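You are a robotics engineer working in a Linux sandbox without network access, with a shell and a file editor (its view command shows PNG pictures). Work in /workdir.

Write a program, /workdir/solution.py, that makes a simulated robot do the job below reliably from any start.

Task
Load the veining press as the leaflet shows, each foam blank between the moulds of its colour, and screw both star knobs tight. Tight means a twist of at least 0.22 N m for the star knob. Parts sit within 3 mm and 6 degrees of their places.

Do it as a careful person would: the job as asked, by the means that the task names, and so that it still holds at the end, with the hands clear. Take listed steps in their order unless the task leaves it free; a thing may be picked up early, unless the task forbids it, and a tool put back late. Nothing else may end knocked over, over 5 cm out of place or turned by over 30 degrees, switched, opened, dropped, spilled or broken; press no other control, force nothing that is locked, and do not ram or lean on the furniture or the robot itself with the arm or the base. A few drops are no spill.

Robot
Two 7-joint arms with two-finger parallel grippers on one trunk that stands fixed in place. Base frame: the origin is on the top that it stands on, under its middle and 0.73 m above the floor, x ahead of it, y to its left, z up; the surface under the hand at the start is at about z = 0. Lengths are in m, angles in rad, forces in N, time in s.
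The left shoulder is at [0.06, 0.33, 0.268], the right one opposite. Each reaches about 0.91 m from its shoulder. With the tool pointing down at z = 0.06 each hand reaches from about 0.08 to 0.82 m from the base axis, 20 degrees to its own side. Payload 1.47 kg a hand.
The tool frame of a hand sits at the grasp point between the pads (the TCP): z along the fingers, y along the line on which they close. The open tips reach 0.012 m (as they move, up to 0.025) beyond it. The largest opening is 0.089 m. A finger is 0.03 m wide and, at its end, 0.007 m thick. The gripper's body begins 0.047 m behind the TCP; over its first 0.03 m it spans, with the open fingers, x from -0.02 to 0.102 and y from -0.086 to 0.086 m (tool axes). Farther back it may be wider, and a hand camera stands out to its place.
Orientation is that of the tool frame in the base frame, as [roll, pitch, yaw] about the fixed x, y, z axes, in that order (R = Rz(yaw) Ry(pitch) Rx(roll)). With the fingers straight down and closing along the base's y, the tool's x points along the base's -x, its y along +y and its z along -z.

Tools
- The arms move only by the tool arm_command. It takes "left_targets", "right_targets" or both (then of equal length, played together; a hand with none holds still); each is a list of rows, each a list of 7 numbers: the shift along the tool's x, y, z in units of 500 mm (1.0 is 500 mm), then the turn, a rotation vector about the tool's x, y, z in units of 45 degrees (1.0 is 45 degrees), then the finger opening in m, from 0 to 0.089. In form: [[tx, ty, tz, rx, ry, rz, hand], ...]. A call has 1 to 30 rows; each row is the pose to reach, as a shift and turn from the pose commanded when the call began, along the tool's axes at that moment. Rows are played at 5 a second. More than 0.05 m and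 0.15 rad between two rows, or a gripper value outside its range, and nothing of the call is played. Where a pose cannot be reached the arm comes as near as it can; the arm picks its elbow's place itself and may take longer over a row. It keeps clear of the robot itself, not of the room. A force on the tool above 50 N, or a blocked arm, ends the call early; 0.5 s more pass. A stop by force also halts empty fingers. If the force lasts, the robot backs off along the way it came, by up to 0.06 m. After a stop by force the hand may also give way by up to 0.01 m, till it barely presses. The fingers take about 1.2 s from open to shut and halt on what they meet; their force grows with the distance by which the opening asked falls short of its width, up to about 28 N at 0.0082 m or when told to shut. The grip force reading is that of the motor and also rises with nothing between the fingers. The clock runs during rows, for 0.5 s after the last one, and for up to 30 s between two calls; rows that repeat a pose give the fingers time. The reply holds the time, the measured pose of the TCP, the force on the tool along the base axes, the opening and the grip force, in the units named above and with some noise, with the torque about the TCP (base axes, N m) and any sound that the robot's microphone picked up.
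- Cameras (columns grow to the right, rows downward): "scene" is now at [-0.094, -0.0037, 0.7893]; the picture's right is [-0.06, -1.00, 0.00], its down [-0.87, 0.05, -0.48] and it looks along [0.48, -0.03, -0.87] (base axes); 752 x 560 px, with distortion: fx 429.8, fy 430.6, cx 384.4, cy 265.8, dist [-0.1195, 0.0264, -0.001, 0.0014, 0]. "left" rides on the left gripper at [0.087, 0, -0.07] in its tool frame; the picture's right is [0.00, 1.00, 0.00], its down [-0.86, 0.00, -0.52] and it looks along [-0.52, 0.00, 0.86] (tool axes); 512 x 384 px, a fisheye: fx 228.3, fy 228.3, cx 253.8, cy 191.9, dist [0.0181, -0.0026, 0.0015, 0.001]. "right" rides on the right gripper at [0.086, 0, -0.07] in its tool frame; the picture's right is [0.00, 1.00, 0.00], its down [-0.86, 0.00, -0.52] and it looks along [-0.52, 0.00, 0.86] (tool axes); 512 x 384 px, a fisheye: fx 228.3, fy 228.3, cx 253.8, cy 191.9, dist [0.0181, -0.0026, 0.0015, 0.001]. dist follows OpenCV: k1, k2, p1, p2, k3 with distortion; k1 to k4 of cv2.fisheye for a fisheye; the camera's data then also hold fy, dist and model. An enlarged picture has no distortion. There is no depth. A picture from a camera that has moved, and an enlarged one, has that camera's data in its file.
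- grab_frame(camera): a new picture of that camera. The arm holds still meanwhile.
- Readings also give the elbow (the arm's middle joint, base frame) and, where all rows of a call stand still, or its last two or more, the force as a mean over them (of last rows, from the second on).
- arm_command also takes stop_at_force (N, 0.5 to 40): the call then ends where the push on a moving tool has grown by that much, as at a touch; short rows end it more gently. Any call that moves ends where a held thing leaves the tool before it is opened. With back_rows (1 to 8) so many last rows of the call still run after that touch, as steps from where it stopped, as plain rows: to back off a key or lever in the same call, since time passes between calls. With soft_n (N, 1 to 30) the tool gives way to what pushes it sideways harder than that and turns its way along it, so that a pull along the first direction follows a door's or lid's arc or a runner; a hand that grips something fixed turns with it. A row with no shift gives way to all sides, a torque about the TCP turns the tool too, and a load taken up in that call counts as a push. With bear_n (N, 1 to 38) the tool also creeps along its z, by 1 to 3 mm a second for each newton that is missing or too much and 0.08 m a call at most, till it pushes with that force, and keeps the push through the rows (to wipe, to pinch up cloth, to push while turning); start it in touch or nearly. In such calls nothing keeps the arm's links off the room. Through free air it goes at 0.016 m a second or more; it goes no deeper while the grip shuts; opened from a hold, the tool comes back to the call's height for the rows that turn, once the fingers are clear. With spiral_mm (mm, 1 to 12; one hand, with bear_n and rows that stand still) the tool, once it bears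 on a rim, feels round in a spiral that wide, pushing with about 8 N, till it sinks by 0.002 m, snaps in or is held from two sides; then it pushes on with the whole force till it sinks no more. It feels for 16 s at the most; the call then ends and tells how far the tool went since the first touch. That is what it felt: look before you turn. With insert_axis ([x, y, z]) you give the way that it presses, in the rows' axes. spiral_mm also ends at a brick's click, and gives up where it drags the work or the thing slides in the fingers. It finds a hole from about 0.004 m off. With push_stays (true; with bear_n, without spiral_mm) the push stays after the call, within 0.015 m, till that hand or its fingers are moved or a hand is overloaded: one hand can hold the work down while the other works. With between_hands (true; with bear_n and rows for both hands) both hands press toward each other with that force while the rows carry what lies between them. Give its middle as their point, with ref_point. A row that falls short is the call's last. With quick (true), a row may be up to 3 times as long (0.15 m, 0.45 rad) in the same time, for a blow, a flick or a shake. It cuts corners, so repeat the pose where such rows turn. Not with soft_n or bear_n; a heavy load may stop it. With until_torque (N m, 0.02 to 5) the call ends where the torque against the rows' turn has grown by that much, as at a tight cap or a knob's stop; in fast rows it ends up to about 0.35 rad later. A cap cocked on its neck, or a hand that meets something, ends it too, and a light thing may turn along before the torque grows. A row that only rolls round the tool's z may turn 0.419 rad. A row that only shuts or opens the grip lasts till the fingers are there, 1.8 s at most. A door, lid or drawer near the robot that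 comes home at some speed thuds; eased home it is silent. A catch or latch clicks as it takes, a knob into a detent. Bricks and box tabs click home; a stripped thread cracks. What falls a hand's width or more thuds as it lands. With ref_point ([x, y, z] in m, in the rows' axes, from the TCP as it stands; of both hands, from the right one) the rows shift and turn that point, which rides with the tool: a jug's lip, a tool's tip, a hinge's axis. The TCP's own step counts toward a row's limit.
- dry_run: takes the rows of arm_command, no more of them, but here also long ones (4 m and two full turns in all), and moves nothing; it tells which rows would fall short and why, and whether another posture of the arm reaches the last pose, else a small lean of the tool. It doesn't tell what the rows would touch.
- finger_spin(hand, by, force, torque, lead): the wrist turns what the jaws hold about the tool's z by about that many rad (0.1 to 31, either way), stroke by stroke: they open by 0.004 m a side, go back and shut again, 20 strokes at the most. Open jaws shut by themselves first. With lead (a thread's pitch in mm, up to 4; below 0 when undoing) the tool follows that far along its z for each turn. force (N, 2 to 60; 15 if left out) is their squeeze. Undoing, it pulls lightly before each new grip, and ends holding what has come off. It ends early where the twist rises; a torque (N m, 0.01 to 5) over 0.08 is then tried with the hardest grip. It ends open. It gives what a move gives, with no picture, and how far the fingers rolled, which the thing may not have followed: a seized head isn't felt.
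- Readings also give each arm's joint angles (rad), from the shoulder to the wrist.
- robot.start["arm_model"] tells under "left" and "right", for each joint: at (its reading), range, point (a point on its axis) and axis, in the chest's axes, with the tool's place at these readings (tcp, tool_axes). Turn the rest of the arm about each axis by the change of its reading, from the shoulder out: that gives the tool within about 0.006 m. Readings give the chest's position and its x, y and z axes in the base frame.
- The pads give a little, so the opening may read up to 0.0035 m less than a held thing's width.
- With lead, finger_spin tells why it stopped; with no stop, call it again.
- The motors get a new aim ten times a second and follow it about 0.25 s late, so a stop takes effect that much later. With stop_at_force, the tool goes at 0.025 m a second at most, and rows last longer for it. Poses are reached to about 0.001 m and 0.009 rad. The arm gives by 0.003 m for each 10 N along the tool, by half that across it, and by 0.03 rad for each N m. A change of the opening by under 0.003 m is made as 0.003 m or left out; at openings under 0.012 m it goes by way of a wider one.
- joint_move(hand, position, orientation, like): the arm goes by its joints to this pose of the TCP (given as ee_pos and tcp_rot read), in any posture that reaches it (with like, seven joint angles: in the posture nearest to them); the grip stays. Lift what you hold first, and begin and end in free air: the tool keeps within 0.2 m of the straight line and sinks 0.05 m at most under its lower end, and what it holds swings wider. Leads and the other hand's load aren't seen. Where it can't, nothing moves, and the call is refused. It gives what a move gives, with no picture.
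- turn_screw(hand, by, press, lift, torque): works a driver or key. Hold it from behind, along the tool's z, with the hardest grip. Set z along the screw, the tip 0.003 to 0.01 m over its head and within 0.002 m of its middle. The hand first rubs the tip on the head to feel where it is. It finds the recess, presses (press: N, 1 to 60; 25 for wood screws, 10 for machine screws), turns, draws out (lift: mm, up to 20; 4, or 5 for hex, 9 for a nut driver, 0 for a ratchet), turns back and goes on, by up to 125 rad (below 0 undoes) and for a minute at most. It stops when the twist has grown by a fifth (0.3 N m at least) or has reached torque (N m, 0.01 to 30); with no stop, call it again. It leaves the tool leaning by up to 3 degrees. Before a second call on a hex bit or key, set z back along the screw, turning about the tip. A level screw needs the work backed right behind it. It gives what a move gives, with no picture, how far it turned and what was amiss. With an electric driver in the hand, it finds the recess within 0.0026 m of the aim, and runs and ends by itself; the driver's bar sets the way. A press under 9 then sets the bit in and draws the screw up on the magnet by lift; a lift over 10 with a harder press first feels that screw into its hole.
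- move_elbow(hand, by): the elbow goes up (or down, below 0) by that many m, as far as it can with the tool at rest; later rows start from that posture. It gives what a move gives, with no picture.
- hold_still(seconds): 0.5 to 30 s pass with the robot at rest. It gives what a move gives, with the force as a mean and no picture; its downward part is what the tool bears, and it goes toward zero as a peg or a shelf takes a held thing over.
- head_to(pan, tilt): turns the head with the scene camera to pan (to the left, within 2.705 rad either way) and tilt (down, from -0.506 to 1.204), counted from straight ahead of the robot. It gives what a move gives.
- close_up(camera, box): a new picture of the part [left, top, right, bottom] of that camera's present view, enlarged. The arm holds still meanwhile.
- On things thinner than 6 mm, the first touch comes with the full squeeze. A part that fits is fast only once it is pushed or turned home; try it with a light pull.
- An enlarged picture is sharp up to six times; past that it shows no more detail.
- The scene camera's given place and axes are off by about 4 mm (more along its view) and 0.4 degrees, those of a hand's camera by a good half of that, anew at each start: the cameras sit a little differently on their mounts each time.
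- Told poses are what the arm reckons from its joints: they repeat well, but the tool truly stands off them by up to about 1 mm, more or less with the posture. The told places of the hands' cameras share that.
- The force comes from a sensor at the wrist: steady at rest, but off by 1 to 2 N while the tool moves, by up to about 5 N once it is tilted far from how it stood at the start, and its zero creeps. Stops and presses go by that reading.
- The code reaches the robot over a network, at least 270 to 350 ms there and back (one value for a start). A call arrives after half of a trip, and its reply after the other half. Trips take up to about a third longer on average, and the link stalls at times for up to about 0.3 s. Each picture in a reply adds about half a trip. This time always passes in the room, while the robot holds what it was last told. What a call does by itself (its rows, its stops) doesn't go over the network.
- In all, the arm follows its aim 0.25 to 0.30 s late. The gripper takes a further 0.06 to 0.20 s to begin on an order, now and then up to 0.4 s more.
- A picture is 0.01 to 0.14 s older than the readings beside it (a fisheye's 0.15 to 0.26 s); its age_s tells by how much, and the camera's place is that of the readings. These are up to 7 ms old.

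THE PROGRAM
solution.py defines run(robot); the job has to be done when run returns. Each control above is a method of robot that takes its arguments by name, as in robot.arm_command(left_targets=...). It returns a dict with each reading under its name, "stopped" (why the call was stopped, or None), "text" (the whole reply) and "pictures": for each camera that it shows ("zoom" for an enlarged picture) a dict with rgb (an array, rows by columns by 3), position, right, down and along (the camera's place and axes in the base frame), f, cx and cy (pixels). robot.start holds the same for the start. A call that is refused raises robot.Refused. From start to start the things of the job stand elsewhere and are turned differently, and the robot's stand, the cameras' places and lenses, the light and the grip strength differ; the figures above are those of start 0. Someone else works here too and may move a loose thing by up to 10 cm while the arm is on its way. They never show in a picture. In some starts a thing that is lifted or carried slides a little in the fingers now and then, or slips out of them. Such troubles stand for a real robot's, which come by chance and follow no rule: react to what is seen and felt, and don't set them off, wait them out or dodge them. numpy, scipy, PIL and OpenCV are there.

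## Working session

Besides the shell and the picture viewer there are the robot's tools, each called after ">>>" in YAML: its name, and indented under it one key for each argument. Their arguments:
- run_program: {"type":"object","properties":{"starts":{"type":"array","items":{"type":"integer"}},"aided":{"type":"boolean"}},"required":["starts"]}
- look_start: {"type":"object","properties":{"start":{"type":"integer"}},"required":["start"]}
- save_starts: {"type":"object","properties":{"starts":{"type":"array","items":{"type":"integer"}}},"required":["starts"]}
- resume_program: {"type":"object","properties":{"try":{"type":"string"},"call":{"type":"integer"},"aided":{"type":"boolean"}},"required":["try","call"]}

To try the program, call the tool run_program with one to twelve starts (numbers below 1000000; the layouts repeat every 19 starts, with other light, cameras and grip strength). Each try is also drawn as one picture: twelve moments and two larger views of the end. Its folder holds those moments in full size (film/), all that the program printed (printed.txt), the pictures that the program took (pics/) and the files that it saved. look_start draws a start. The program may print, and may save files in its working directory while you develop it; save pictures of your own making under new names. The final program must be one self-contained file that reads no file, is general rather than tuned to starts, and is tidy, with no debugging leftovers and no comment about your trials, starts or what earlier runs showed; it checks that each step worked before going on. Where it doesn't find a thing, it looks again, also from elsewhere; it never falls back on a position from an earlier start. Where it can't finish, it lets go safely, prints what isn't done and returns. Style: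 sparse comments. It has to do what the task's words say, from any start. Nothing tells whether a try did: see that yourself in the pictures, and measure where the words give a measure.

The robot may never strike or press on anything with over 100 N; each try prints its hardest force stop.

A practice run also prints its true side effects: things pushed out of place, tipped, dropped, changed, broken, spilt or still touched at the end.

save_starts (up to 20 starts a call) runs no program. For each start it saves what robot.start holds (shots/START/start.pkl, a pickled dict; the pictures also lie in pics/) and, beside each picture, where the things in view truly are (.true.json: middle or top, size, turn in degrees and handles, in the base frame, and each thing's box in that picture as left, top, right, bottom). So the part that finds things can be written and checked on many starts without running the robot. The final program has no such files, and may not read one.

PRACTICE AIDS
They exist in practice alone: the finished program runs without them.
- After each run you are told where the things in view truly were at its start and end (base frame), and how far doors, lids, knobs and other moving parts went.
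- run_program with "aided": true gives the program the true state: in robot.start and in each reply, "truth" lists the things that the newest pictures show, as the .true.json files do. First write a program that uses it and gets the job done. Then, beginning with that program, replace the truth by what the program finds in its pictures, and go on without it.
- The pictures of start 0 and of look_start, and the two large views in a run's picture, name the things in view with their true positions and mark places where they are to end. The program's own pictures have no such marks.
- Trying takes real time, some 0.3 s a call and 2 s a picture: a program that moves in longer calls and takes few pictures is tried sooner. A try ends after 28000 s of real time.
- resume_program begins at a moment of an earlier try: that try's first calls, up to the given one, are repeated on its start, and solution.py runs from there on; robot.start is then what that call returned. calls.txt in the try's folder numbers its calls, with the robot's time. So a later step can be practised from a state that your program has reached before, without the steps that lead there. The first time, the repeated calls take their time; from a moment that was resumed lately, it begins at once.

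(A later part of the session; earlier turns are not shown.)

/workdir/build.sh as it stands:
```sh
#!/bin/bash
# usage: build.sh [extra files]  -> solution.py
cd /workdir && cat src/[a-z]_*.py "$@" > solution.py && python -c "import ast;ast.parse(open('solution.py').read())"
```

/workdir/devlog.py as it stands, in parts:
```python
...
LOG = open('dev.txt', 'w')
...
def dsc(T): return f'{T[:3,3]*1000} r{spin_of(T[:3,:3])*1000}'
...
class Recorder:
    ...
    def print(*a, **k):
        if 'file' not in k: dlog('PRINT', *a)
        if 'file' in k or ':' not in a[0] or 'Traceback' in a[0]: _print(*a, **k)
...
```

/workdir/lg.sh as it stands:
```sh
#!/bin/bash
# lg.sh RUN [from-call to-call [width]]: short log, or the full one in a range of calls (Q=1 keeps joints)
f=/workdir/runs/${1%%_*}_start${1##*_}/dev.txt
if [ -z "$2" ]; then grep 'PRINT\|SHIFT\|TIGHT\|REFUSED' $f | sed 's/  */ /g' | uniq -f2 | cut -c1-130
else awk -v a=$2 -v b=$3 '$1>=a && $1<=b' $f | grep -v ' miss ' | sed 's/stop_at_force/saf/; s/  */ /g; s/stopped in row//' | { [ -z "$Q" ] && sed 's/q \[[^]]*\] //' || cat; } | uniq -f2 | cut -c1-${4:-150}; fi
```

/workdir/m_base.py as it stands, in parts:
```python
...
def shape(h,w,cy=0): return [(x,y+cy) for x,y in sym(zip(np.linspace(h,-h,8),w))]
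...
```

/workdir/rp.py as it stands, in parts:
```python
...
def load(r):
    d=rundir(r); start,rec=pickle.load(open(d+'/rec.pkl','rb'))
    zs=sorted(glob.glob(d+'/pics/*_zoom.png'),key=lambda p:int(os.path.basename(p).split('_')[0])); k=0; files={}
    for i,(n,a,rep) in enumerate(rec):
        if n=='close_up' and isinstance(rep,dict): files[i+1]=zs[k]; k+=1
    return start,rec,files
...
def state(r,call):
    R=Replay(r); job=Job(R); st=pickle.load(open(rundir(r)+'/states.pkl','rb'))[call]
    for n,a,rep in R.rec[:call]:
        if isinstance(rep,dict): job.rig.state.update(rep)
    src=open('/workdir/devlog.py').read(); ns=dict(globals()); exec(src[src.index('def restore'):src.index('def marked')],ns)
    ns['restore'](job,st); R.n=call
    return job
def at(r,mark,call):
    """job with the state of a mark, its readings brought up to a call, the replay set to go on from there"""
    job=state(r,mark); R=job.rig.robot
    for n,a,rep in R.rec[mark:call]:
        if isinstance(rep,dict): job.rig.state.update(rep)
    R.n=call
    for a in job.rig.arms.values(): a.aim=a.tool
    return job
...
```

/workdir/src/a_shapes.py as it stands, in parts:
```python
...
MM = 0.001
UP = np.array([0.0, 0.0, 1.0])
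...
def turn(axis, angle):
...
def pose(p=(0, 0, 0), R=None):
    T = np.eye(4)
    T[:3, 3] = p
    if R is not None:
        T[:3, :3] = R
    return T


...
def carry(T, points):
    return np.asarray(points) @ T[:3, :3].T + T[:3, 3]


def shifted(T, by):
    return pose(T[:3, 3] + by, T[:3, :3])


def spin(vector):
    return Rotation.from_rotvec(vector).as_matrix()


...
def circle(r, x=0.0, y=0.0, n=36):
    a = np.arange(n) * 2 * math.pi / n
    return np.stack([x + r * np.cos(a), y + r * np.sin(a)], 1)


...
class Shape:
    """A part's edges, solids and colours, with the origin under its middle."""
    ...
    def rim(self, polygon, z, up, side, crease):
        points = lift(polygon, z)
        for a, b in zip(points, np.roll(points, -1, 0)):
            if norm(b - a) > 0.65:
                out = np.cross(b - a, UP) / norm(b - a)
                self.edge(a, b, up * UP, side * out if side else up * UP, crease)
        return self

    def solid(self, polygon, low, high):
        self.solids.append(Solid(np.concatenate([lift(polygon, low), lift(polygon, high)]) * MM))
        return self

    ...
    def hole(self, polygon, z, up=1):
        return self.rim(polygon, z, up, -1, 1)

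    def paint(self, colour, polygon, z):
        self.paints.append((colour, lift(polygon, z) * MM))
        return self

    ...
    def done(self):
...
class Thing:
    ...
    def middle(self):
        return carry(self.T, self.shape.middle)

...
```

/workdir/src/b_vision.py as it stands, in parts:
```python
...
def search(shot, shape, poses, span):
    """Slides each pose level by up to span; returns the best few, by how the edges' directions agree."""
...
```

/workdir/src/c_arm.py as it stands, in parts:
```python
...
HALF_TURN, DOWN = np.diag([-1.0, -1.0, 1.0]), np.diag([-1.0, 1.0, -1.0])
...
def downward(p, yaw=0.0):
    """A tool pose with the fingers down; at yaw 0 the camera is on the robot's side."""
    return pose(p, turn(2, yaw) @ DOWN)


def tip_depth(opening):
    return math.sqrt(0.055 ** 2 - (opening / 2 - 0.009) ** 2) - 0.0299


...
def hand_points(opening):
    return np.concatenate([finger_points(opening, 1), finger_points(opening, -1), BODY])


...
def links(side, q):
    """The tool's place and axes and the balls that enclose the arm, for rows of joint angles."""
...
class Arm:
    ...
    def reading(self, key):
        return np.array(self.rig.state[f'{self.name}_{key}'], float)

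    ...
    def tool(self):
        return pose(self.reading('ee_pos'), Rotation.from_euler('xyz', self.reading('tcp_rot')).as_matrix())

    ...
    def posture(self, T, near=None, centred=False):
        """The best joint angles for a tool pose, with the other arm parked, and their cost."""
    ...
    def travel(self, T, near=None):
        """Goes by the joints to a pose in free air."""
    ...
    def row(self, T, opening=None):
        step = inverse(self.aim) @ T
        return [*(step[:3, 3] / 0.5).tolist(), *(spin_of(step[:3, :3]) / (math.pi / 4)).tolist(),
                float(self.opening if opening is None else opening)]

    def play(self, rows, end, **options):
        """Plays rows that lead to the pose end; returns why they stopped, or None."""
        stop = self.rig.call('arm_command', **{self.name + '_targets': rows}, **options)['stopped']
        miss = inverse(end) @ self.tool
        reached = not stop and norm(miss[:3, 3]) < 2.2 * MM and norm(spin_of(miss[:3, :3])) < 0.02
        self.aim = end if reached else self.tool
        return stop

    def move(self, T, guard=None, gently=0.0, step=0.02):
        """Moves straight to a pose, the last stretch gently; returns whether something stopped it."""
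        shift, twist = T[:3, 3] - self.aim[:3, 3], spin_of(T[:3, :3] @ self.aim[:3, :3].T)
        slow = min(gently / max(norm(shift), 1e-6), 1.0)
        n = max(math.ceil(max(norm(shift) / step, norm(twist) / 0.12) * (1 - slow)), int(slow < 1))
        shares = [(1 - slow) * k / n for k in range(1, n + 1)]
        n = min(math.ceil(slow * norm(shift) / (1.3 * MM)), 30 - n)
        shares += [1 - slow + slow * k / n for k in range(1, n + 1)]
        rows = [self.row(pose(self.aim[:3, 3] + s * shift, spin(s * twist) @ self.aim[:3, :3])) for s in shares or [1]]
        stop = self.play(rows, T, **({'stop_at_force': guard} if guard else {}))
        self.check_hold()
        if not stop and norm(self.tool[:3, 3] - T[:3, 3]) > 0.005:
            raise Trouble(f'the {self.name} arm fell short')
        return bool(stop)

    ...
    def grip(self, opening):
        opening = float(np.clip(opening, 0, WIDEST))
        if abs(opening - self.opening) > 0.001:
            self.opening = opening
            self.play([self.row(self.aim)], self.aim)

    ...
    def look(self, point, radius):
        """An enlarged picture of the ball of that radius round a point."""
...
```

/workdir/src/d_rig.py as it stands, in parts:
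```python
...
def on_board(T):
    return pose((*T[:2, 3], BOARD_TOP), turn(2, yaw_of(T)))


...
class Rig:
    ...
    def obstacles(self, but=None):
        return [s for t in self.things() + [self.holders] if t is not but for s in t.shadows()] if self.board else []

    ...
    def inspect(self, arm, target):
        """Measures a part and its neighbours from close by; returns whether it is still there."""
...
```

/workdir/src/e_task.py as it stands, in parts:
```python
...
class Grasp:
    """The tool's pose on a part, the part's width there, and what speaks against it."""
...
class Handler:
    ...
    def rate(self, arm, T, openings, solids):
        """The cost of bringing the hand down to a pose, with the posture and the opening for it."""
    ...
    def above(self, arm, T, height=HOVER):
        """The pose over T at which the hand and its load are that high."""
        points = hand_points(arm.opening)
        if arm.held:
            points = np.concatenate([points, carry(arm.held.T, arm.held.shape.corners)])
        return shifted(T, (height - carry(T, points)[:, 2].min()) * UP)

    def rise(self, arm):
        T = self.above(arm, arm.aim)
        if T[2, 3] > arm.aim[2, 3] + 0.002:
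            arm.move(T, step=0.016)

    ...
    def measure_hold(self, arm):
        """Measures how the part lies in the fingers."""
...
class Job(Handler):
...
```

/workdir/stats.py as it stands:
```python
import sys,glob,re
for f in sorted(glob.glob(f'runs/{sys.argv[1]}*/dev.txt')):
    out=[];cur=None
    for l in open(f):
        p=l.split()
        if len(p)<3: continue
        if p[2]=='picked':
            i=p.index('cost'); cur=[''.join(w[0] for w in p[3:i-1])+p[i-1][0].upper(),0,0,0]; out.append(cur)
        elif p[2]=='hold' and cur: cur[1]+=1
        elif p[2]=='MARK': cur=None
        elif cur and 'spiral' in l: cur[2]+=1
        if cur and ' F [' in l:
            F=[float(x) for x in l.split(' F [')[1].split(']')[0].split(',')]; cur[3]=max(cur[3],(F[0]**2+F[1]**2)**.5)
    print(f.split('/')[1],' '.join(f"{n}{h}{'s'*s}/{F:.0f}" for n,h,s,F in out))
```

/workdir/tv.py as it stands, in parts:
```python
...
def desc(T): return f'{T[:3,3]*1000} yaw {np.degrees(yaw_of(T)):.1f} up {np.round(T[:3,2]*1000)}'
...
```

```bash
cd /workdir && grep -v 'gather\| miss \|inspect' runs/014_start17/dev.txt | sed 's/q \[[^]]*\] //; s/  */ /g; s/stop_at_force/saf/' | cut -c1-125 | head -34; grep 'TEST\|^blank' runs/014_start17/dev.txt
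```

```text
 87 170.9 . arm_c l 1 [285.9 67.4 180.5] F [0.2, -0.1, 0.2] Mz 0.01 w 0.0496 0.0 
 88 173.7 . joint l [327.3 97.4 134.4] F [-0.3, 0.1, 0.5] Mz 0.02 w 0.0496 0.0 
blank True [327.85 97.49 5.99] r[ -0. 0. -147.92]
 91 176.9 . arm_c l 1 [327.8 97.1 134.4] F [0.0, 0.0, 0.4] Mz 0.01 w 0.0 14.5 
 92 178.0 . arm_c l 1 [328.6 97.7 124.1] F [0.1, -0.1, 0.7] Mz 0.01 w 0.0 14.8 
 93 183.8 . arm_c l 12 {'saf': 3} [328.5 97.6 32.6] F [0.2, 0.4, 0.4] Mz 0.01 w 0.0 14.1 stopped in row 12 (left hand): the f
 94 189.3 . arm_c l 23 {'bear_n': 4} [248.6 97.5 32.4] F [0.9, -0.2, 3.8] Mz 0.0 w 0.0 14.3 
t_ee_pos: [0.3697, -0.4669, 0.2997]
right_tcp_rot: [-3.14, 0.003, -0.3]
right_wrist_force: [0.2, -0.2, 0.0]
right_moment: [0.03, 0.02, 0.01]
right_gripper_width: 0.0887
right_finger_force: 0.1
right_joint angles: [-0.424, -0.476, 0.007, 2.285, 0.003, 1.335, -0.12]
right_elbow: [-0.0199, -0.2941, 0.553]
left joints allow a turn about the tool's z of: [6.283, -0.524]
chest position: [-0.0, -0.0, 0.2681]
chest axes: [[1.0, 0.0, 0.0], [0.0, 1.0, 0.0], [0.0, 0.0, 1.0]]
head pan, tilt: [-0.155, 1.058]
 95 191.6 . arm_c l 7 [248. 97.9 135.4] F [0.3, -0.5, 0.5] Mz 0.0 w 0.0 14.4 
 96 193.5 . arm_c l 1 [248. 97.7 135.4] F [0.3, -0.3, 0.4] Mz 0.0 w 0.0499 0.0 
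blank True [252.21 96.53 6. ] r[ -0. -0. -153.43]
 99 196.3 . arm_c l 1 [248. 97.7 135.3] F [0.1, 0.0, 0.4] Mz 0.01 w 0.0381 0.1 
 100 199.4 . joint l [245.9 97.8 136.1] F [0.0, 0.1, 0.5] Mz 0.01 w 0.0384 0.0 
 101 200.5 . arm_c l 1 [246.3 97.4 124.3] F [0.1, -0.1, 0.6] Mz 0.01 w 0.0381 0.0 
 102 206.4 . arm_c l 12 {'saf': 3} [246.2 96.9 30.3] F [0.0, 0.3, 0.5] Mz 0.0 w 0.0384 0.1 stopped in row 12 (left hand): the
 103 208.1 . arm_c l 1 [246.9 96.1 32.7] F [-0.2, 1.1, 6.1] Mz 0.0 w 0.0251 1.7 
 104 209.4 . arm_c l 1 [246.1 97.3 42.5] F [0.3, -0.4, 0.1] Mz 0.01 w 0.0245 0.2 
TEST 0 0 0.0045 0.0245 0.2
 105 211.4 . arm_c l 5 {'saf': 3} [247.1 95.8 33.9] F [0.0, -0.2, 0.2] Mz 0.01 w 0.0245 0.1 
 106 213.3 . arm_c l 1 [247.1 95.7 34. ] F [-0.1, -0.2, 0.3] Mz 0.0 w 0.0384 0.0 
 107 215.6 . arm_c l 7 [246.5 95.8 136.8] F [0.5, -0.1, 0.6] Mz 0.01 w 0.0384 0.1 
blank True [251.96 97.66 5.99] r[ -0. -0. -147.43]
 110 218.0 . joint l [245.6 98.6 136.2] F [0.3, 0.1, 0.4] Mz 0.0 w 0.0384 0.1 
blank True [327.85  97.49   5.99] r[  -0.      0.   -147.92]
blank True [252.21  96.53   6.  ] r[  -0.     -0.   -153.43]
TEST 0 0 0.0045 0.0245 0.2
blank True [251.96  97.66   5.99] r[  -0.     -0.   -147.43]
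TEST 0 0.0008 0.0045 0.0245 0.1
blank True [252.1   98.58   6.  ] r[  -0.     -0.   -137.03]
TEST 0 0.0008 0.008 0.0217 0.1
blank True [252.29  99.46   5.99] r[  -0.     -0.   -137.47]
TEST 90 0 0.0045 0.0387 0.1
blank True [252.62 101.02   3.85] r[ -27.36  -15.42 -154.04]
TEST 90 0.0008 0.0045 0.04 0.0
blank True [253.79 100.63   3.59] r[ -21.65   -9.87 -153.1 ]
TEST 0 0 0.0045 0.0239 0.0
blank True [253.92 100.52   6.  ] r[   0.     -0.   -138.99]
TEST 0 -0.001 0.0045 0.0239 0.1
blank True [254.54 102.51   5.99] r[  -0.     -0.   -146.93]
```

```bash
cd /workdir && cat > x1.py <<'E'
def work(self):
    rig=self.rig; arm=rig.arms['left']; arm.aim=arm.tool
    th=[t for t in rig.loose if t.shape.name=='leaf blank'][0]
    def see():
        r=rig.inspect(arm,th); print('blank',r,dsc(th.T),file=LOG); th.T=on_board(th.T)
    def over(T):
        arm.travel(self.above(arm,T),arm.posture(T)[0])
    T=downward((*th.middle[:2],0.008+tip_depth(0)),-math.pi/2)
    arm.grip(0.05); over(T); see(); arm.grip(0.0)
    T=downward((*th.middle[:2],0.008+tip_depth(0)),-math.pi/2)
    arm.move(self.above(arm,T,0.1)); arm.move(shifted(T,-0.003*UP),guard=3,gently=0.008)
    end=shifted(arm.aim,(-0.08,0,0))
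    arm.play([arm.row(arm.aim)]*3+[arm.row(shifted(arm.aim,(-0.004*k,0,0))) for k in range(1,21)],end,bear_n=4)
    arm.aim=arm.tool; self.rise(arm); arm.grip(0.05)
    th.T=shifted(th.T,(-0.08,0,0)); see()
    x,width=-6.4,29; w=width*MM
    for pitch,bear,squeeze in [(15,0,.003),(30,0,.003),(45,0,.003),(45,0,.0045),(60,0,.003),(0,0,.002),(0,.004,.003),(30,.002,.003),(6,0,.003)]:
        opts=[]
        for k in (0,180):
            for s in (1,-1):
                R=turn(2,math.radians(k))@DOWN@turn(1,math.radians(s*pitch))
                c=R[:,0]*15*(-np.sign(R[2,0]))*(pitch>0)
                T=th.T@Grasp(np.array((x,0,0))-c,R,width,0).T
                opts.append((self.rate(arm,shifted(T,.002*UP),[w+.009],rig.obstacles(th))[0],T))
        c,T=min(opts,key=first)
        if c>100: print('TEST',pitch,'no',file=LOG); continue
        arm.grip(w+0.009); over(T); arm.move(self.above(arm,T,0.1))
        arm.move(shifted(T,-0.004*UP),guard=3,gently=0.009); dz=arm.tool[2,3]-T[2,3]
        if bear: arm.move(shifted(arm.aim,-bear*UP))
        arm.grip(w-squeeze); low=arm.aim; f=arm.reading('wrist_force')
        arm.move(shifted(low,0.015*UP)); print('TEST',pitch,bear,squeeze,'dz',round(dz*1000,1),f,arm.width,arm.reading('finger_force'),file=LOG)
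        arm.look(carry(arm.tool,(0,0,0.02)),0.035)
        arm.move(shifted(low,(0.0015+bear)*UP),guard=3,gently=0.004); arm.grip(w+0.009); self.rise(arm); see()
        if th not in rig.loose: th=[t for t in rig.loose if t.shape.name=='leaf blank'][0]; see()
Job.work=work
Job.finish=lambda s:None
E
./build.sh devlog.py resume.py x1.py
```

```text
(no output)
```

>>> resume_program:
  try: "013_start17"
  call: 86

```text
start 17: the program ran to its end; ended at 378 s after 116 calls; force stops 0; side effects: none; picture: runs/015_start17/film.png
truly, at the start (base frame, m): lower leaf mould middle [0.289, 0.305, 0.015], turned -90.0 degrees; leaf blank middle [0.289, 0.14, 0.017], turned -90.0 degrees; upper leaf mould middle [0.289, 0.22, 0.016], turned -90.0 degrees; stop sleeve middle [0.262, -0.092, 0.022], turned -177.0 degrees; thick washer middle [0.289, -0.305, 0.017], turned -90.0 degrees; lower petal mould middle [0.399, 0.303, 0.015], turned -109.0 degrees; petal blank middle [0.389, 0.14, 0.017], turned -90.0 degrees; upper petal mould middle [0.389, 0.22, 0.016], turned -90.0 degrees; stop sleeve middle [0.469, -0.207, 0.022], turned -32.0 degrees; thick washer middle [0.389, -0.305, 0.017], turned -90.0 degrees; press bar middle [0.479, -0.05, 0.022], turned -90.0 degrees; star knob middle [0.297, -0.407, 0.016], turned -91.0 degrees; star knob middle [0.389, -0.39, 0.016], turned -90.0 degrees; press base middle [0.334, -0.05, 0.046], turned -90.0 degrees; press project board middle [0.374, -0.05, 0.009], turned -90.0 degrees; press leaflet middle [0.639, -0.05, 0.133], turned -90.0 degrees
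truly, at the end (base frame, m): lower leaf mould middle [0.335, -0.012, 0.027], turned -90.0 degrees; leaf blank middle [0.25, 0.108, 0.007], turned -101.0 degrees; upper leaf mould middle [0.289, 0.22, 0.016], turned -90.0 degrees; stop sleeve middle [0.262, -0.092, 0.022], turned -177.0 degrees; thick washer middle [0.289, -0.305, 0.017], turned -90.0 degrees; lower petal mould middle [0.333, -0.087, 0.027], turned -90.0 degrees; petal blank middle [0.389, 0.14, 0.017], turned -90.0 degrees; upper petal mould middle [0.389, 0.22, 0.016], turned -90.0 degrees; stop sleeve middle [0.469, -0.207, 0.022], turned -32.0 degrees; thick washer middle [0.389, -0.305, 0.017], turned -90.0 degrees; press bar middle [0.479, -0.05, 0.022], turned -90.0 degrees; star knob middle [0.297, -0.407, 0.016], turned -91.0 degrees; star knob middle [0.389, -0.39, 0.016], turned -90.0 degrees; press base middle [0.334, -0.05, 0.046], turned -90.0 degrees; press project board middle [0.374, -0.05, 0.009], turned -90.0 degrees; press leaflet middle [0.639, -0.05, 0.133], turned -90.0 degrees
calls 202 time 376.8 cpu 3
```

```bash
cd /workdir && grep 'TEST\|^blank\|PRINT' runs/015_start17/dev.txt
```

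```text
blank True [328.06  97.18   6.  ] r[  -0.      0.   -147.99]
blank True [251.23  96.66   6.  ] r[  -0.     -0.   -137.16]
TEST 15 0 0.003 dz -0.7 [ 0.7 -1.   3.1] 0.0288 5.6
blank True [250.19  98.51   5.99] r[  -0.     -0.   -146.13]
TEST 30 0 0.003 dz -0.4 [ 0.7 -1.2  4. ] 0.0288 4.6
blank True [248.33 101.22   6.  ] r[  -0.     -0.   -134.03]
TEST 45 0 0.003 dz -0.2 [ 0.5 -0.2  1.7] 0.0288 5.3
blank True [249.94 102.21   6.  ] r[   0.     -0.   -168.92]
TEST 45 0 0.0045 dz -0.2 [0.4 0.2 2.2] 0.0288 9.6
blank True [250.26 104.84   6.  ] r[   0.      0.   -183.88]
TEST 60 0 0.003 dz 29.2 [ 0.6 -0.2  2.5] 0.0264 0.2
blank True [250.01 104.93   6.  ] r[   0.      0.   -183.66]
TEST 0 0 0.002 dz -0.5 [-1.9 -0.7  5.7] 0.0264 0.0
blank True [250.9 106.1   6. ] r[  -0.     -0.   -183.24]
TEST 0 0.004 0.003 dz -0.5 [-1.9 -0.4 11.1] 0.0264 0.1
blank True [250.92 107.67   5.99] r[  -0.     -0.   -183.87]
TEST 30 0.002 0.003 dz -0.2 [ 0.3 -1.3  6.6] 0.0288 5.8
blank True [249.97 107.51   6.  ] r[  -0.     -0.   -171.79]
TEST 6 0 0.003 dz -0.4 [-0.1 -1.1  2.2] 0.0288 4.9
blank True [250.45 109.76   5.99] r[  -0.     -0.   -194.14]
```

```bash
cd /workdir && grep -B9 'TEST 60' runs/015_start17/dev.txt | grep -v miss | sed 's/  */ /g' | cut -c1-170 | head -4; cat > t.py <<'E'
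from rp import *
st,rec=pickle.load(open('runs/015_start17/rec.pkl','rb'))
job=state('013_17',86); rig=job.rig
for i,(n,a,r) in enumerate(rec):
    if isinstance(r,dict) and r.get('stopped') and r['left_ee_pos'][2]>.055:
        T=pose(r['left_ee_pos'],Rotation.from_euler('xyz',r['left_tcp_rot']).as_matrix()); print(i+87,desc(T),T[:3,0],r['left_moment'],r['left_wrist_force'],r['stopped'][:80])
        P=hand_points(.038); W=carry(T,P)
        print('low', (W[:,2].min()), P[W[:,2].argmin()])
        for s in rig.obstacles():
            d=(W@s.planes[:,:3].T+s.planes[:,3]).max(1)
            if d.min()<.035: print((d.min()*1000).round(),(P[d.argmin()]*1000).round(),(s.corners.max(0)*1000).round())
        print((links(-1,np.array([r['left_joint angles']]))[2][0]*1000).round()[6:11].tolist())
E
python t.py
```

```text
blank True [250.26 104.84 6. ] r[ 0. 0. -183.88]
 145 280.8 . joint l [258. 103. 138.1] q [-0.43 0.72 1.12 2.04 -0.04 1.67 -2.41] F [0.4, -0.2, 2.2] Mz -0.01 w 0.0384 0.1 
 146 281.9 . arm_c l 1 [256.7 103.5 126.1] q [-0.41 0.75 1.1 2.04 -0.05 1.65 -2.41] F [0.9, -0.2, 2.5] Mz -0.01 w 0.0384 0.1 
 147 285.9 . arm_c l 12 {'stop_at_force': 3} [257.3 103.8 60.6] q [-0.33 0.87 0.98 2.04 -0.15 1.53 -2.42] F [0.6, 0.2, 3.0] Mz 0.02 w 0.0384 0.1 stopped in row 5 (left ha
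147 [257.3 103.8  60.6] yaw 169.5 up [-852.  160. -498.] [-0.49  0.09  0.87] [-0.09, -0.32, 0.02] [0.6, 0.2, 3.0] stopped in row 5 (left hand): the force on the tool changed by as much as was as
low 0.03465470626380182 [-0.02 -0.03  0.02]
29.0 [-62. -35. -78.] [377.  69.  17.]
33.0 [-62. -35. -88.] [367.  17.  23.]
33.0 [-62. -35. -88.] [367.  17.  23.]
10.0 [-38. -45. -62.] [339.  51.  85.]
23.0 [-38. -55. -62.] [364.  14.  36.]
28.0 [-62.  35. -78.] [412. 159.  18.]
21.0 [-16.  26.  24.] [304. 155.  16.]
30.0 [-62.  23. -78.] [404. 155.  16.]
[[406.0, 225.0, 286.0], [467.0, 146.0, 210.0], [430.0, 92.0, 256.0], [427.0, 72.0, 160.0], [359.0, 85.0, 120.0]]
```

```bash
cd /workdir && Q=1 ./lg.sh 013_8 294 297 160 | grep ' \. '; ./lg.sh 013_8 410 417 135 | cut -c1-135; ./lg.sh 013_8 455 459 135; ./lg.sh 013_14 435 439 135
```

```text
 294 547.8 . arm_c r 3 {'bear_n': 8, 'spiral_mm': 3} [283.6 194.4 87.4] q [ 1.06 0.5 0.12 1.79 -0.07 0.86 -1.89] F [0.7, 0.3, 7.7] Mz 0.03 w 0.0224 21.7 
 295 548.9 . arm_c r 1 {'saf': 5} [283.5 194.3 87.4] q [ 1.06 0.5 0.12 1.79 -0.08 0.86 -1.9 ] F [1.0, 0.9, 6.1] Mz -0.01 w 0.0224 21.2 
 296 550.6 . arm_c r 1 [283.4 194.2 87.3] q [ 1.06 0.5 0.12 1.79 -0.08 0.85 -1.9 ] F [-0.4, -0.2, 0.3] Mz 0.0 w 0.0297 0.0 
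 297 552.2 . arm_c r 4 [282.7 191.9 131.8] q [ 1.04 0.43 0.14 1.76 -0.07 0.97 -1.91] F [0.0, -0.5, 0.0] Mz 0.0 w 0.0297 0.1 
 410 799.0 base [286.77 99.49 5.91] r[ 0. 0. -6.89]
 410 799.0 SEAT knob [0.22 0.28 0.03] r[ 0.17 0.26 1045.2 ]
 410 799.0 knob [ 0.22 -94.72 69.03] r[ 0. 0. 1045.2]
 411 802.5 . arm_c l 1 [284.9 3.8 128.9] F [0.3, 0.5, -0.1] Mz 0.02 w 0.05 0.1 
 412 804.4 . arm_c l 2 {'saf': 5} [285.3 4.2 105.7] F [0.3, 0.5, -0.4] Mz 0.02 w 0.05 0.1 
 413 806.1 . arm_c l 1 [284.6 4.7 105.8] F [-1.6, 1.8, 0.8] Mz 0.0 w 0.0335 22.7 
 414 810.7 . arm_c l 12 {'until_torque': 0.08} [285.4 5.2 105.1] F [-0.1, 1.3, 0.0] Mz 0.03 w 0.0335 22.1  12 (left hand): the torque g
 415 815.9 . arm_c l 15 [284.9 5.2 105.5] F [-1.9, 1.1, 0.9] Mz 0.01 w 0.0335 23.1 
 416 817.7 . arm_c l 4 [284.9 5.2 105.5] F [-2.5, 0.5, 0.5] Mz 0.05 w 0.0335 23.1 
 417 819.3 . arm_c l 4 [285. 5.1 105.5] F [-3.0, 0.5, 0.4] Mz 0.05 w 0.0335 22.7 
 455 894.0 . arm_c l 15 [285.5 5.3 103.3] F [-2.3, 0.3, 0.6] Mz 0.03 w 0.0335 23.0 
 456 898.0 . arm_c l 12 {'until_torque': 0.08} [285. 5. 102.2] F [-2.9, 1.0, 0.3] Mz 0.04 w 0.0335 22.9 
 457 903.2 . arm_c l 15 [285.6 5.7 102.3] F [-2.2, 0.8, -0.1] Mz 0.03 w 0.0335 22.3 
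 458 904.7 . arm_c l 12 {'until_torque': 0.08} [285.8 5.6 102.3] F [-0.8, 1.0, 0.1] Mz 0.05 w 0.0335 23.3  4 (left hand): the torque gr
 459 906.3 . arm_c l 4 [285.8 5.6 102.3] F [0.3, 0.3, -0.2] Mz 0.03 w 0.0335 22.7 
 435 819.1 . arm_c l 12 {'until_torque': 0.08} [333.9 -45.2 104.3] F [-3.5, 2.1, 0.9] Mz 0.05 w 0.0335 27.6 
 436 824.7 . arm_c l 15 [333.6 -45.7 105.2] F [-2.5, 1.3, 0.0] Mz 0.01 w 0.0335 27.8 
 437 828.9 . arm_c l 12 {'until_torque': 0.08} [334.5 -45. 104.4] F [-0.9, 0.3, -0.3] Mz 0.0 w 0.0335 28.1  11 (left hand): the torque 
 438 833.5 . arm_c l 12 [334.3 -44.9 103.7] F [-0.3, 0.5, -0.2] Mz 0.01 w 0.0335 28.3 
 439 835.2 . arm_c l 4 [334.3 -44.9 103.7] F [-0.2, 0.2, -0.3] Mz 0.04 w 0.0335 28.3 
```

```bash
cd /workdir && python - <<'E'
import pickle
st,rec=pickle.load(open('runs/013_start8/rec.pkl','rb'))
t=rec[296][2]['text']; print([l for l in t.split('\n') if not l.startswith(('left_','right_','chest','head','time'))])
E
./lg.sh 013_8 274 294 120 | grep -v 'gather\|base\|MARK' | cut -c1-120; python stats.py 013 | cut -c1-160
```

```text
["right joints allow a turn about the tool's z of: [5.585, -1.222]"]
 274 499.6 . arm_c r 1 [ 338.4 -155.9 38.7] F [-0.1, -0.2, 0.6] Mz 0.01 w 0.0224 21.8 
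 275 501.9 . arm_c r 7 [ 337.5 -156.7 137.8] F [-0.2, -0.2, 0.0] Mz 0.0 w 0.0224 21.9 
 275 501.9 picked washer right cost 0.69 lean 0.0 open 0.038 hold [ 0.07 0.63 24.71] r[3027.16 -805.6 -1.08]
 276 506.3 . joint r [285.9 194.8 137.3] F [-0.3, -0.1, 0.4] Mz 0.0 w 0.0224 21.7 
 277 506.3 hold 1.0 [ 1.5 -0.51 -26.47] r[ -1.5 12.32 -2621.41]
 280 509.4 . arm_c r 1 [282.1 194.8 136.9] F [-0.4, -0.3, 0.1] Mz 0.01 w 0.0224 22.2 
 281 513.2 . arm_c r 11 {'saf': 4} [282.9 194.6 108.7] F [0.8, -0.1, 0.7] Mz 0.01 w 0.0224 21.9  11 (right hand): the fo
 282 514.5 . arm_c r 2 [281.9 194.6 133.7] F [-0.5, -0.3, -0.1] Mz 0.01 w 0.0224 21.9 
 283 514.5 hold 1.0 [ 1.83 -0.58 -26.23] r[ -1.87 12.28 -2621.35]
 286 517.2 . arm_c r 1 [281.4 194.6 133.5] F [-0.4, -0.2, 0.1] Mz 0.01 w 0.0224 21.6 
 287 520.6 . arm_c r 10 {'saf': 4} [281.2 194.6 109.8] F [-0.5, -0.4, 1.1] Mz 0.01 w 0.0224 21.6  10 (right hand): the f
 288 521.9 . arm_c r 2 [280.9 194.5 133.9] F [-0.3, -0.3, 0.0] Mz -0.01 w 0.0224 22.0 
 289 521.9 hold 1.0 [ 1.52 -0.4 -26.48] r[ -2.04 12.22 -2621.51]
 292 525.2 . arm_c r 1 [281.9 194.6 133.7] F [-0.4, -0.2, 0.2] Mz 0.01 w 0.0224 21.5 
 293 528.8 . arm_c r 10 {'saf': 4} [283.2 194.5 107.7] F [1.7, 1.6, -0.6] Mz 0.0 w 0.0224 21.8  10 (right hand): the for
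 294 547.8 . arm_c r 3 {'bear_n': 8, 'spiral_mm': 3} [283.6 194.4 87.4] F [0.7, 0.3, 7.7] Mz 0.03 w 0.0224 21.7 
013_start0 llmL3s/5 lpmL2/1 lbL2/1 pbL2/0 ulmL2/1 upmL2/0 sL1/1 sL1/0 bR1/1 wR2/2 wR1/0 kR3s/1 kL1/0
013_start11 llmR2/1 lpmL2/0 lbL2/1 pbL2/1 ulmL2/1 upmL2/1 sR1/1 sL1/1 bR1/1 wR2/1 wR3/1 kR2/1 kR1/1
013_start12 llmL3/1 lpmL2/0 lbR2/1 pbL2/1 ulmR2/1 upmL2/1 sL1/1 sR1/1 bL0/1 bL1/1 wR1/1 wL1/1 kR1/0 kL3/3
013_start14 llmL2/0 lpmL2/0 lbR2/1 pbL2/0 ulmR2/1 upmL3s/1 sR1/1 sR1/1 bL1/0 wR2/1 wR3s/1 kR0/11 kR2/1 kR2/1
013_start15 llmL2/0 lpmL2/0 lbR2/1 pbL2/0 ulmL2/1 upmL2/0 sR1/1
013_start16 llmL2/1 lpmL1/0 lbL2/0 pbL2/1 ulmL2/0 upmL2/0 sR1/1 sR1/1 bL1/1 wR3s/1 wR2/0 kR1/1 kR3s/1
013_start17 llmL2/0 lpmL2/0 lbL0/4
013_start2 llmR2/0 lpmL2/1 lbR2/0 pbL2/1 ulmR2/0 upmL2/1 sR1/1 sR1/1 bR1/1 wR3s/2 wL1/1 kR2/1 kR2/1
013_start4 llmL2/1 lpmL2/1 lbR2/1 pbL2/1 ulmL2/1 upmL2/1 sR1/1 sL1/1 bR1/1 wR1/0 wR3s/1 kR2/1 kL1/2
013_start5 llmL4ss/5 lpmL2/1 lbR2/1 pbL2/1 ulmR2/0 upmL2/1 sR1/1 sR2/2 bR1/1 wR2/1 wL1/0 kR2/1 kL1/1
013_start6 llmL2/1 lpmL2/2 lbR2/0 pbR2/0 ulmL2/1 upmL2/1 sR1/1 sR2/0 bR1/1 wR1/0 wR3/1 kR1/3 kR2/1
013_start8 llmL3/1 lpmL2/1 lbR2/1 bL1/1 pbL2/1 ulmL2/1 upmL2/1 sR1/1 sR2/1 bL1/1 wR3s/2 wR1/1 kR1/1 kL1/1
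```

```bash
cd /workdir && cat > hs.py <<'E'
import re,glob,sys,numpy as np,collections
np.set_printoptions(precision=1,suppress=True,linewidth=200)
D=collections.defaultdict(list)
num=lambda s:np.array(s.split(),float)
for f in sum([glob.glob(f'runs/{r}_*/dev.txt') for r in sys.argv[1:]],[]):
    cur=None
    for l in open(f):
        m=re.search(r'picked (.*) (left|right) cost.*lean (\S+) .*hold \[(.*?)\]',l)
        if m: cur=(m[1].replace('leaf ','').replace('petal ',''),num(m[4])) if float(m[3])<.1 else None
        m=re.search(r'^\s*\d+\s+\S+ hold \S+ \[(.*?)\]',l)
        if m and cur: D[cur[0]].append(num(m[1])*(-1,1,-1)-cur[1]); cur=None
for k,v in D.items():
    v=np.array(v); ray=v@np.array([-.68,0,.73]); cross=v@np.array([.73,0,.68])
    print(k,len(v),'med',np.median(v,0),'ray %.1f +- %.1f'%(np.median(ray),1.48*np.median(abs(ray-np.median(ray)))),'cross %.1f +- %.1f'%(np.median(cross),1.48*np.median(abs(cross-np.median(cross)))))
print(np.array(D['washer'])[:,[0,2]].T)
E
python hs.py 012 013
```

```text
lower mould 32 med [0.4 0.  0.1] ray -0.1 +- 0.8 cross 0.3 +- 0.5
blank 30 med [0.  0.4 0.3] ray 0.3 +- 0.5 cross 0.1 +- 0.4
upper mould 30 med [ 0.1 -0.  -0. ] ray -0.1 +- 0.2 cross -0.0 +- 0.4
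sleeve 27 med [-0.4  0.2  0.2] ray 0.2 +- 0.8 cross -0.0 +- 0.7
washer 25 med [-1.6  0.3  1.3] ray 2.1 +- 0.9 cross -0.4 +- 0.6
knob 23 med [-0.   0.4  0.1] ray 0.1 +- 0.5 cross 0.0 +- 0.6
bar 12 med [-0.2 -0.1  0.6] ray 0.6 +- 1.9 cross -0.0 +- 1.6
[[-1.2 -1.1 -2.8 -0.8  2.3 -2.8 -1.4 -0.8 -2.4 -2.1 -1.6 -2.2 -0.9 -1.6 -0.6 -1.4 -2.2 -2.3 -3.6 -2.  -0.6 -2.6 -4.5 -0.3 -1. ]
 [ 0.4  0.5  0.9  0.3  0.5  1.2  1.1  1.   0.9  1.4  1.6  1.6  0.5  1.8  0.6  1.3  1.4  2.4  2.   1.   1.6  1.6  1.3  1.3  1.7]]
```

```bash
cd /workdir && cat > t.py <<'E'
from rp import *
import re
cases=[]
for f in glob.glob('runs/013_*/dev.txt'):
    cur=None; run='013_'+f.split('start')[1].split('/')[0]
    for l in open(f):
        if 'MARK fill' in l: mark=int(l.split()[0])
        m=re.search(r'picked washer (left|right) cost.*lean (\S+) .*hold \[(.*?)\] r\[(.*?)\]',l)
        if m and float(m[2])<.1: cur=(m[1],pose(np.array(m[3].split(),float)*MM,spin(np.array(m[4].split(),float)*MM)))
        if re.search(r'^\s*\d+\s+\S+ hold ',l) and cur: cases.append((run,mark,int(l.split()[0]),*cur)); cur=None
def washer(r,h,dz):
    w = Shape('washer', 2, 0, 0.6, 1.2, flip=True).solid(circle(12), 0, 5).paint('brass', circle(8.5), 5)
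    w.rim(circle(r), 5-dz, 1, 0, 1).rim(circle(r), dz, -1, 0, 1)
    return w.hole(circle(h), 5).hole(circle(h), 0, -1).done()
res={}
for run,mark,c,name,H in cases[:14]:
    job=at(run,mark,c-1); arm=job.rig.arms[name]
    for v in [(11.8,4.3,0),(11.6,4.3,0),(11.6,4.5,0),(11.8,4.3,.4),(11.9,4.3,.5)]:
        job.rig.robot.n=c-1; arm.held=Thing(washer(*v),H.copy()); arm.held_width=arm.width
        try: f=job.measure_hold(arm); res.setdefault(v,[]).append([*(arm.held.T-H)[:3,3]*1000,f])
        except Trouble: print('fail',v)
for v,r in res.items(): print(v,np.median(r,0),np.std(r,0))
E
python t.py
```

```text
(11.8, 4.3, 0) [-1.83  0.42  1.34  0.98] [0.78 1.02 0.5  0.04]
(11.6, 4.3, 0) [-0.79  0.41  0.08  0.99] [0.97 1.01 0.72 0.03]
(11.6, 4.5, 0) [-0.92  0.4   0.27  0.99] [1.01 1.01 0.78 0.03]
(11.8, 4.3, 0.4) [ 0.19  0.42 -1.02  0.95] [1.34 1.   1.15 0.02]
(11.9, 4.3, 0.5) [-0.47  0.41 -0.32  0.94] [1.31 1.   1.11 0.01]
```

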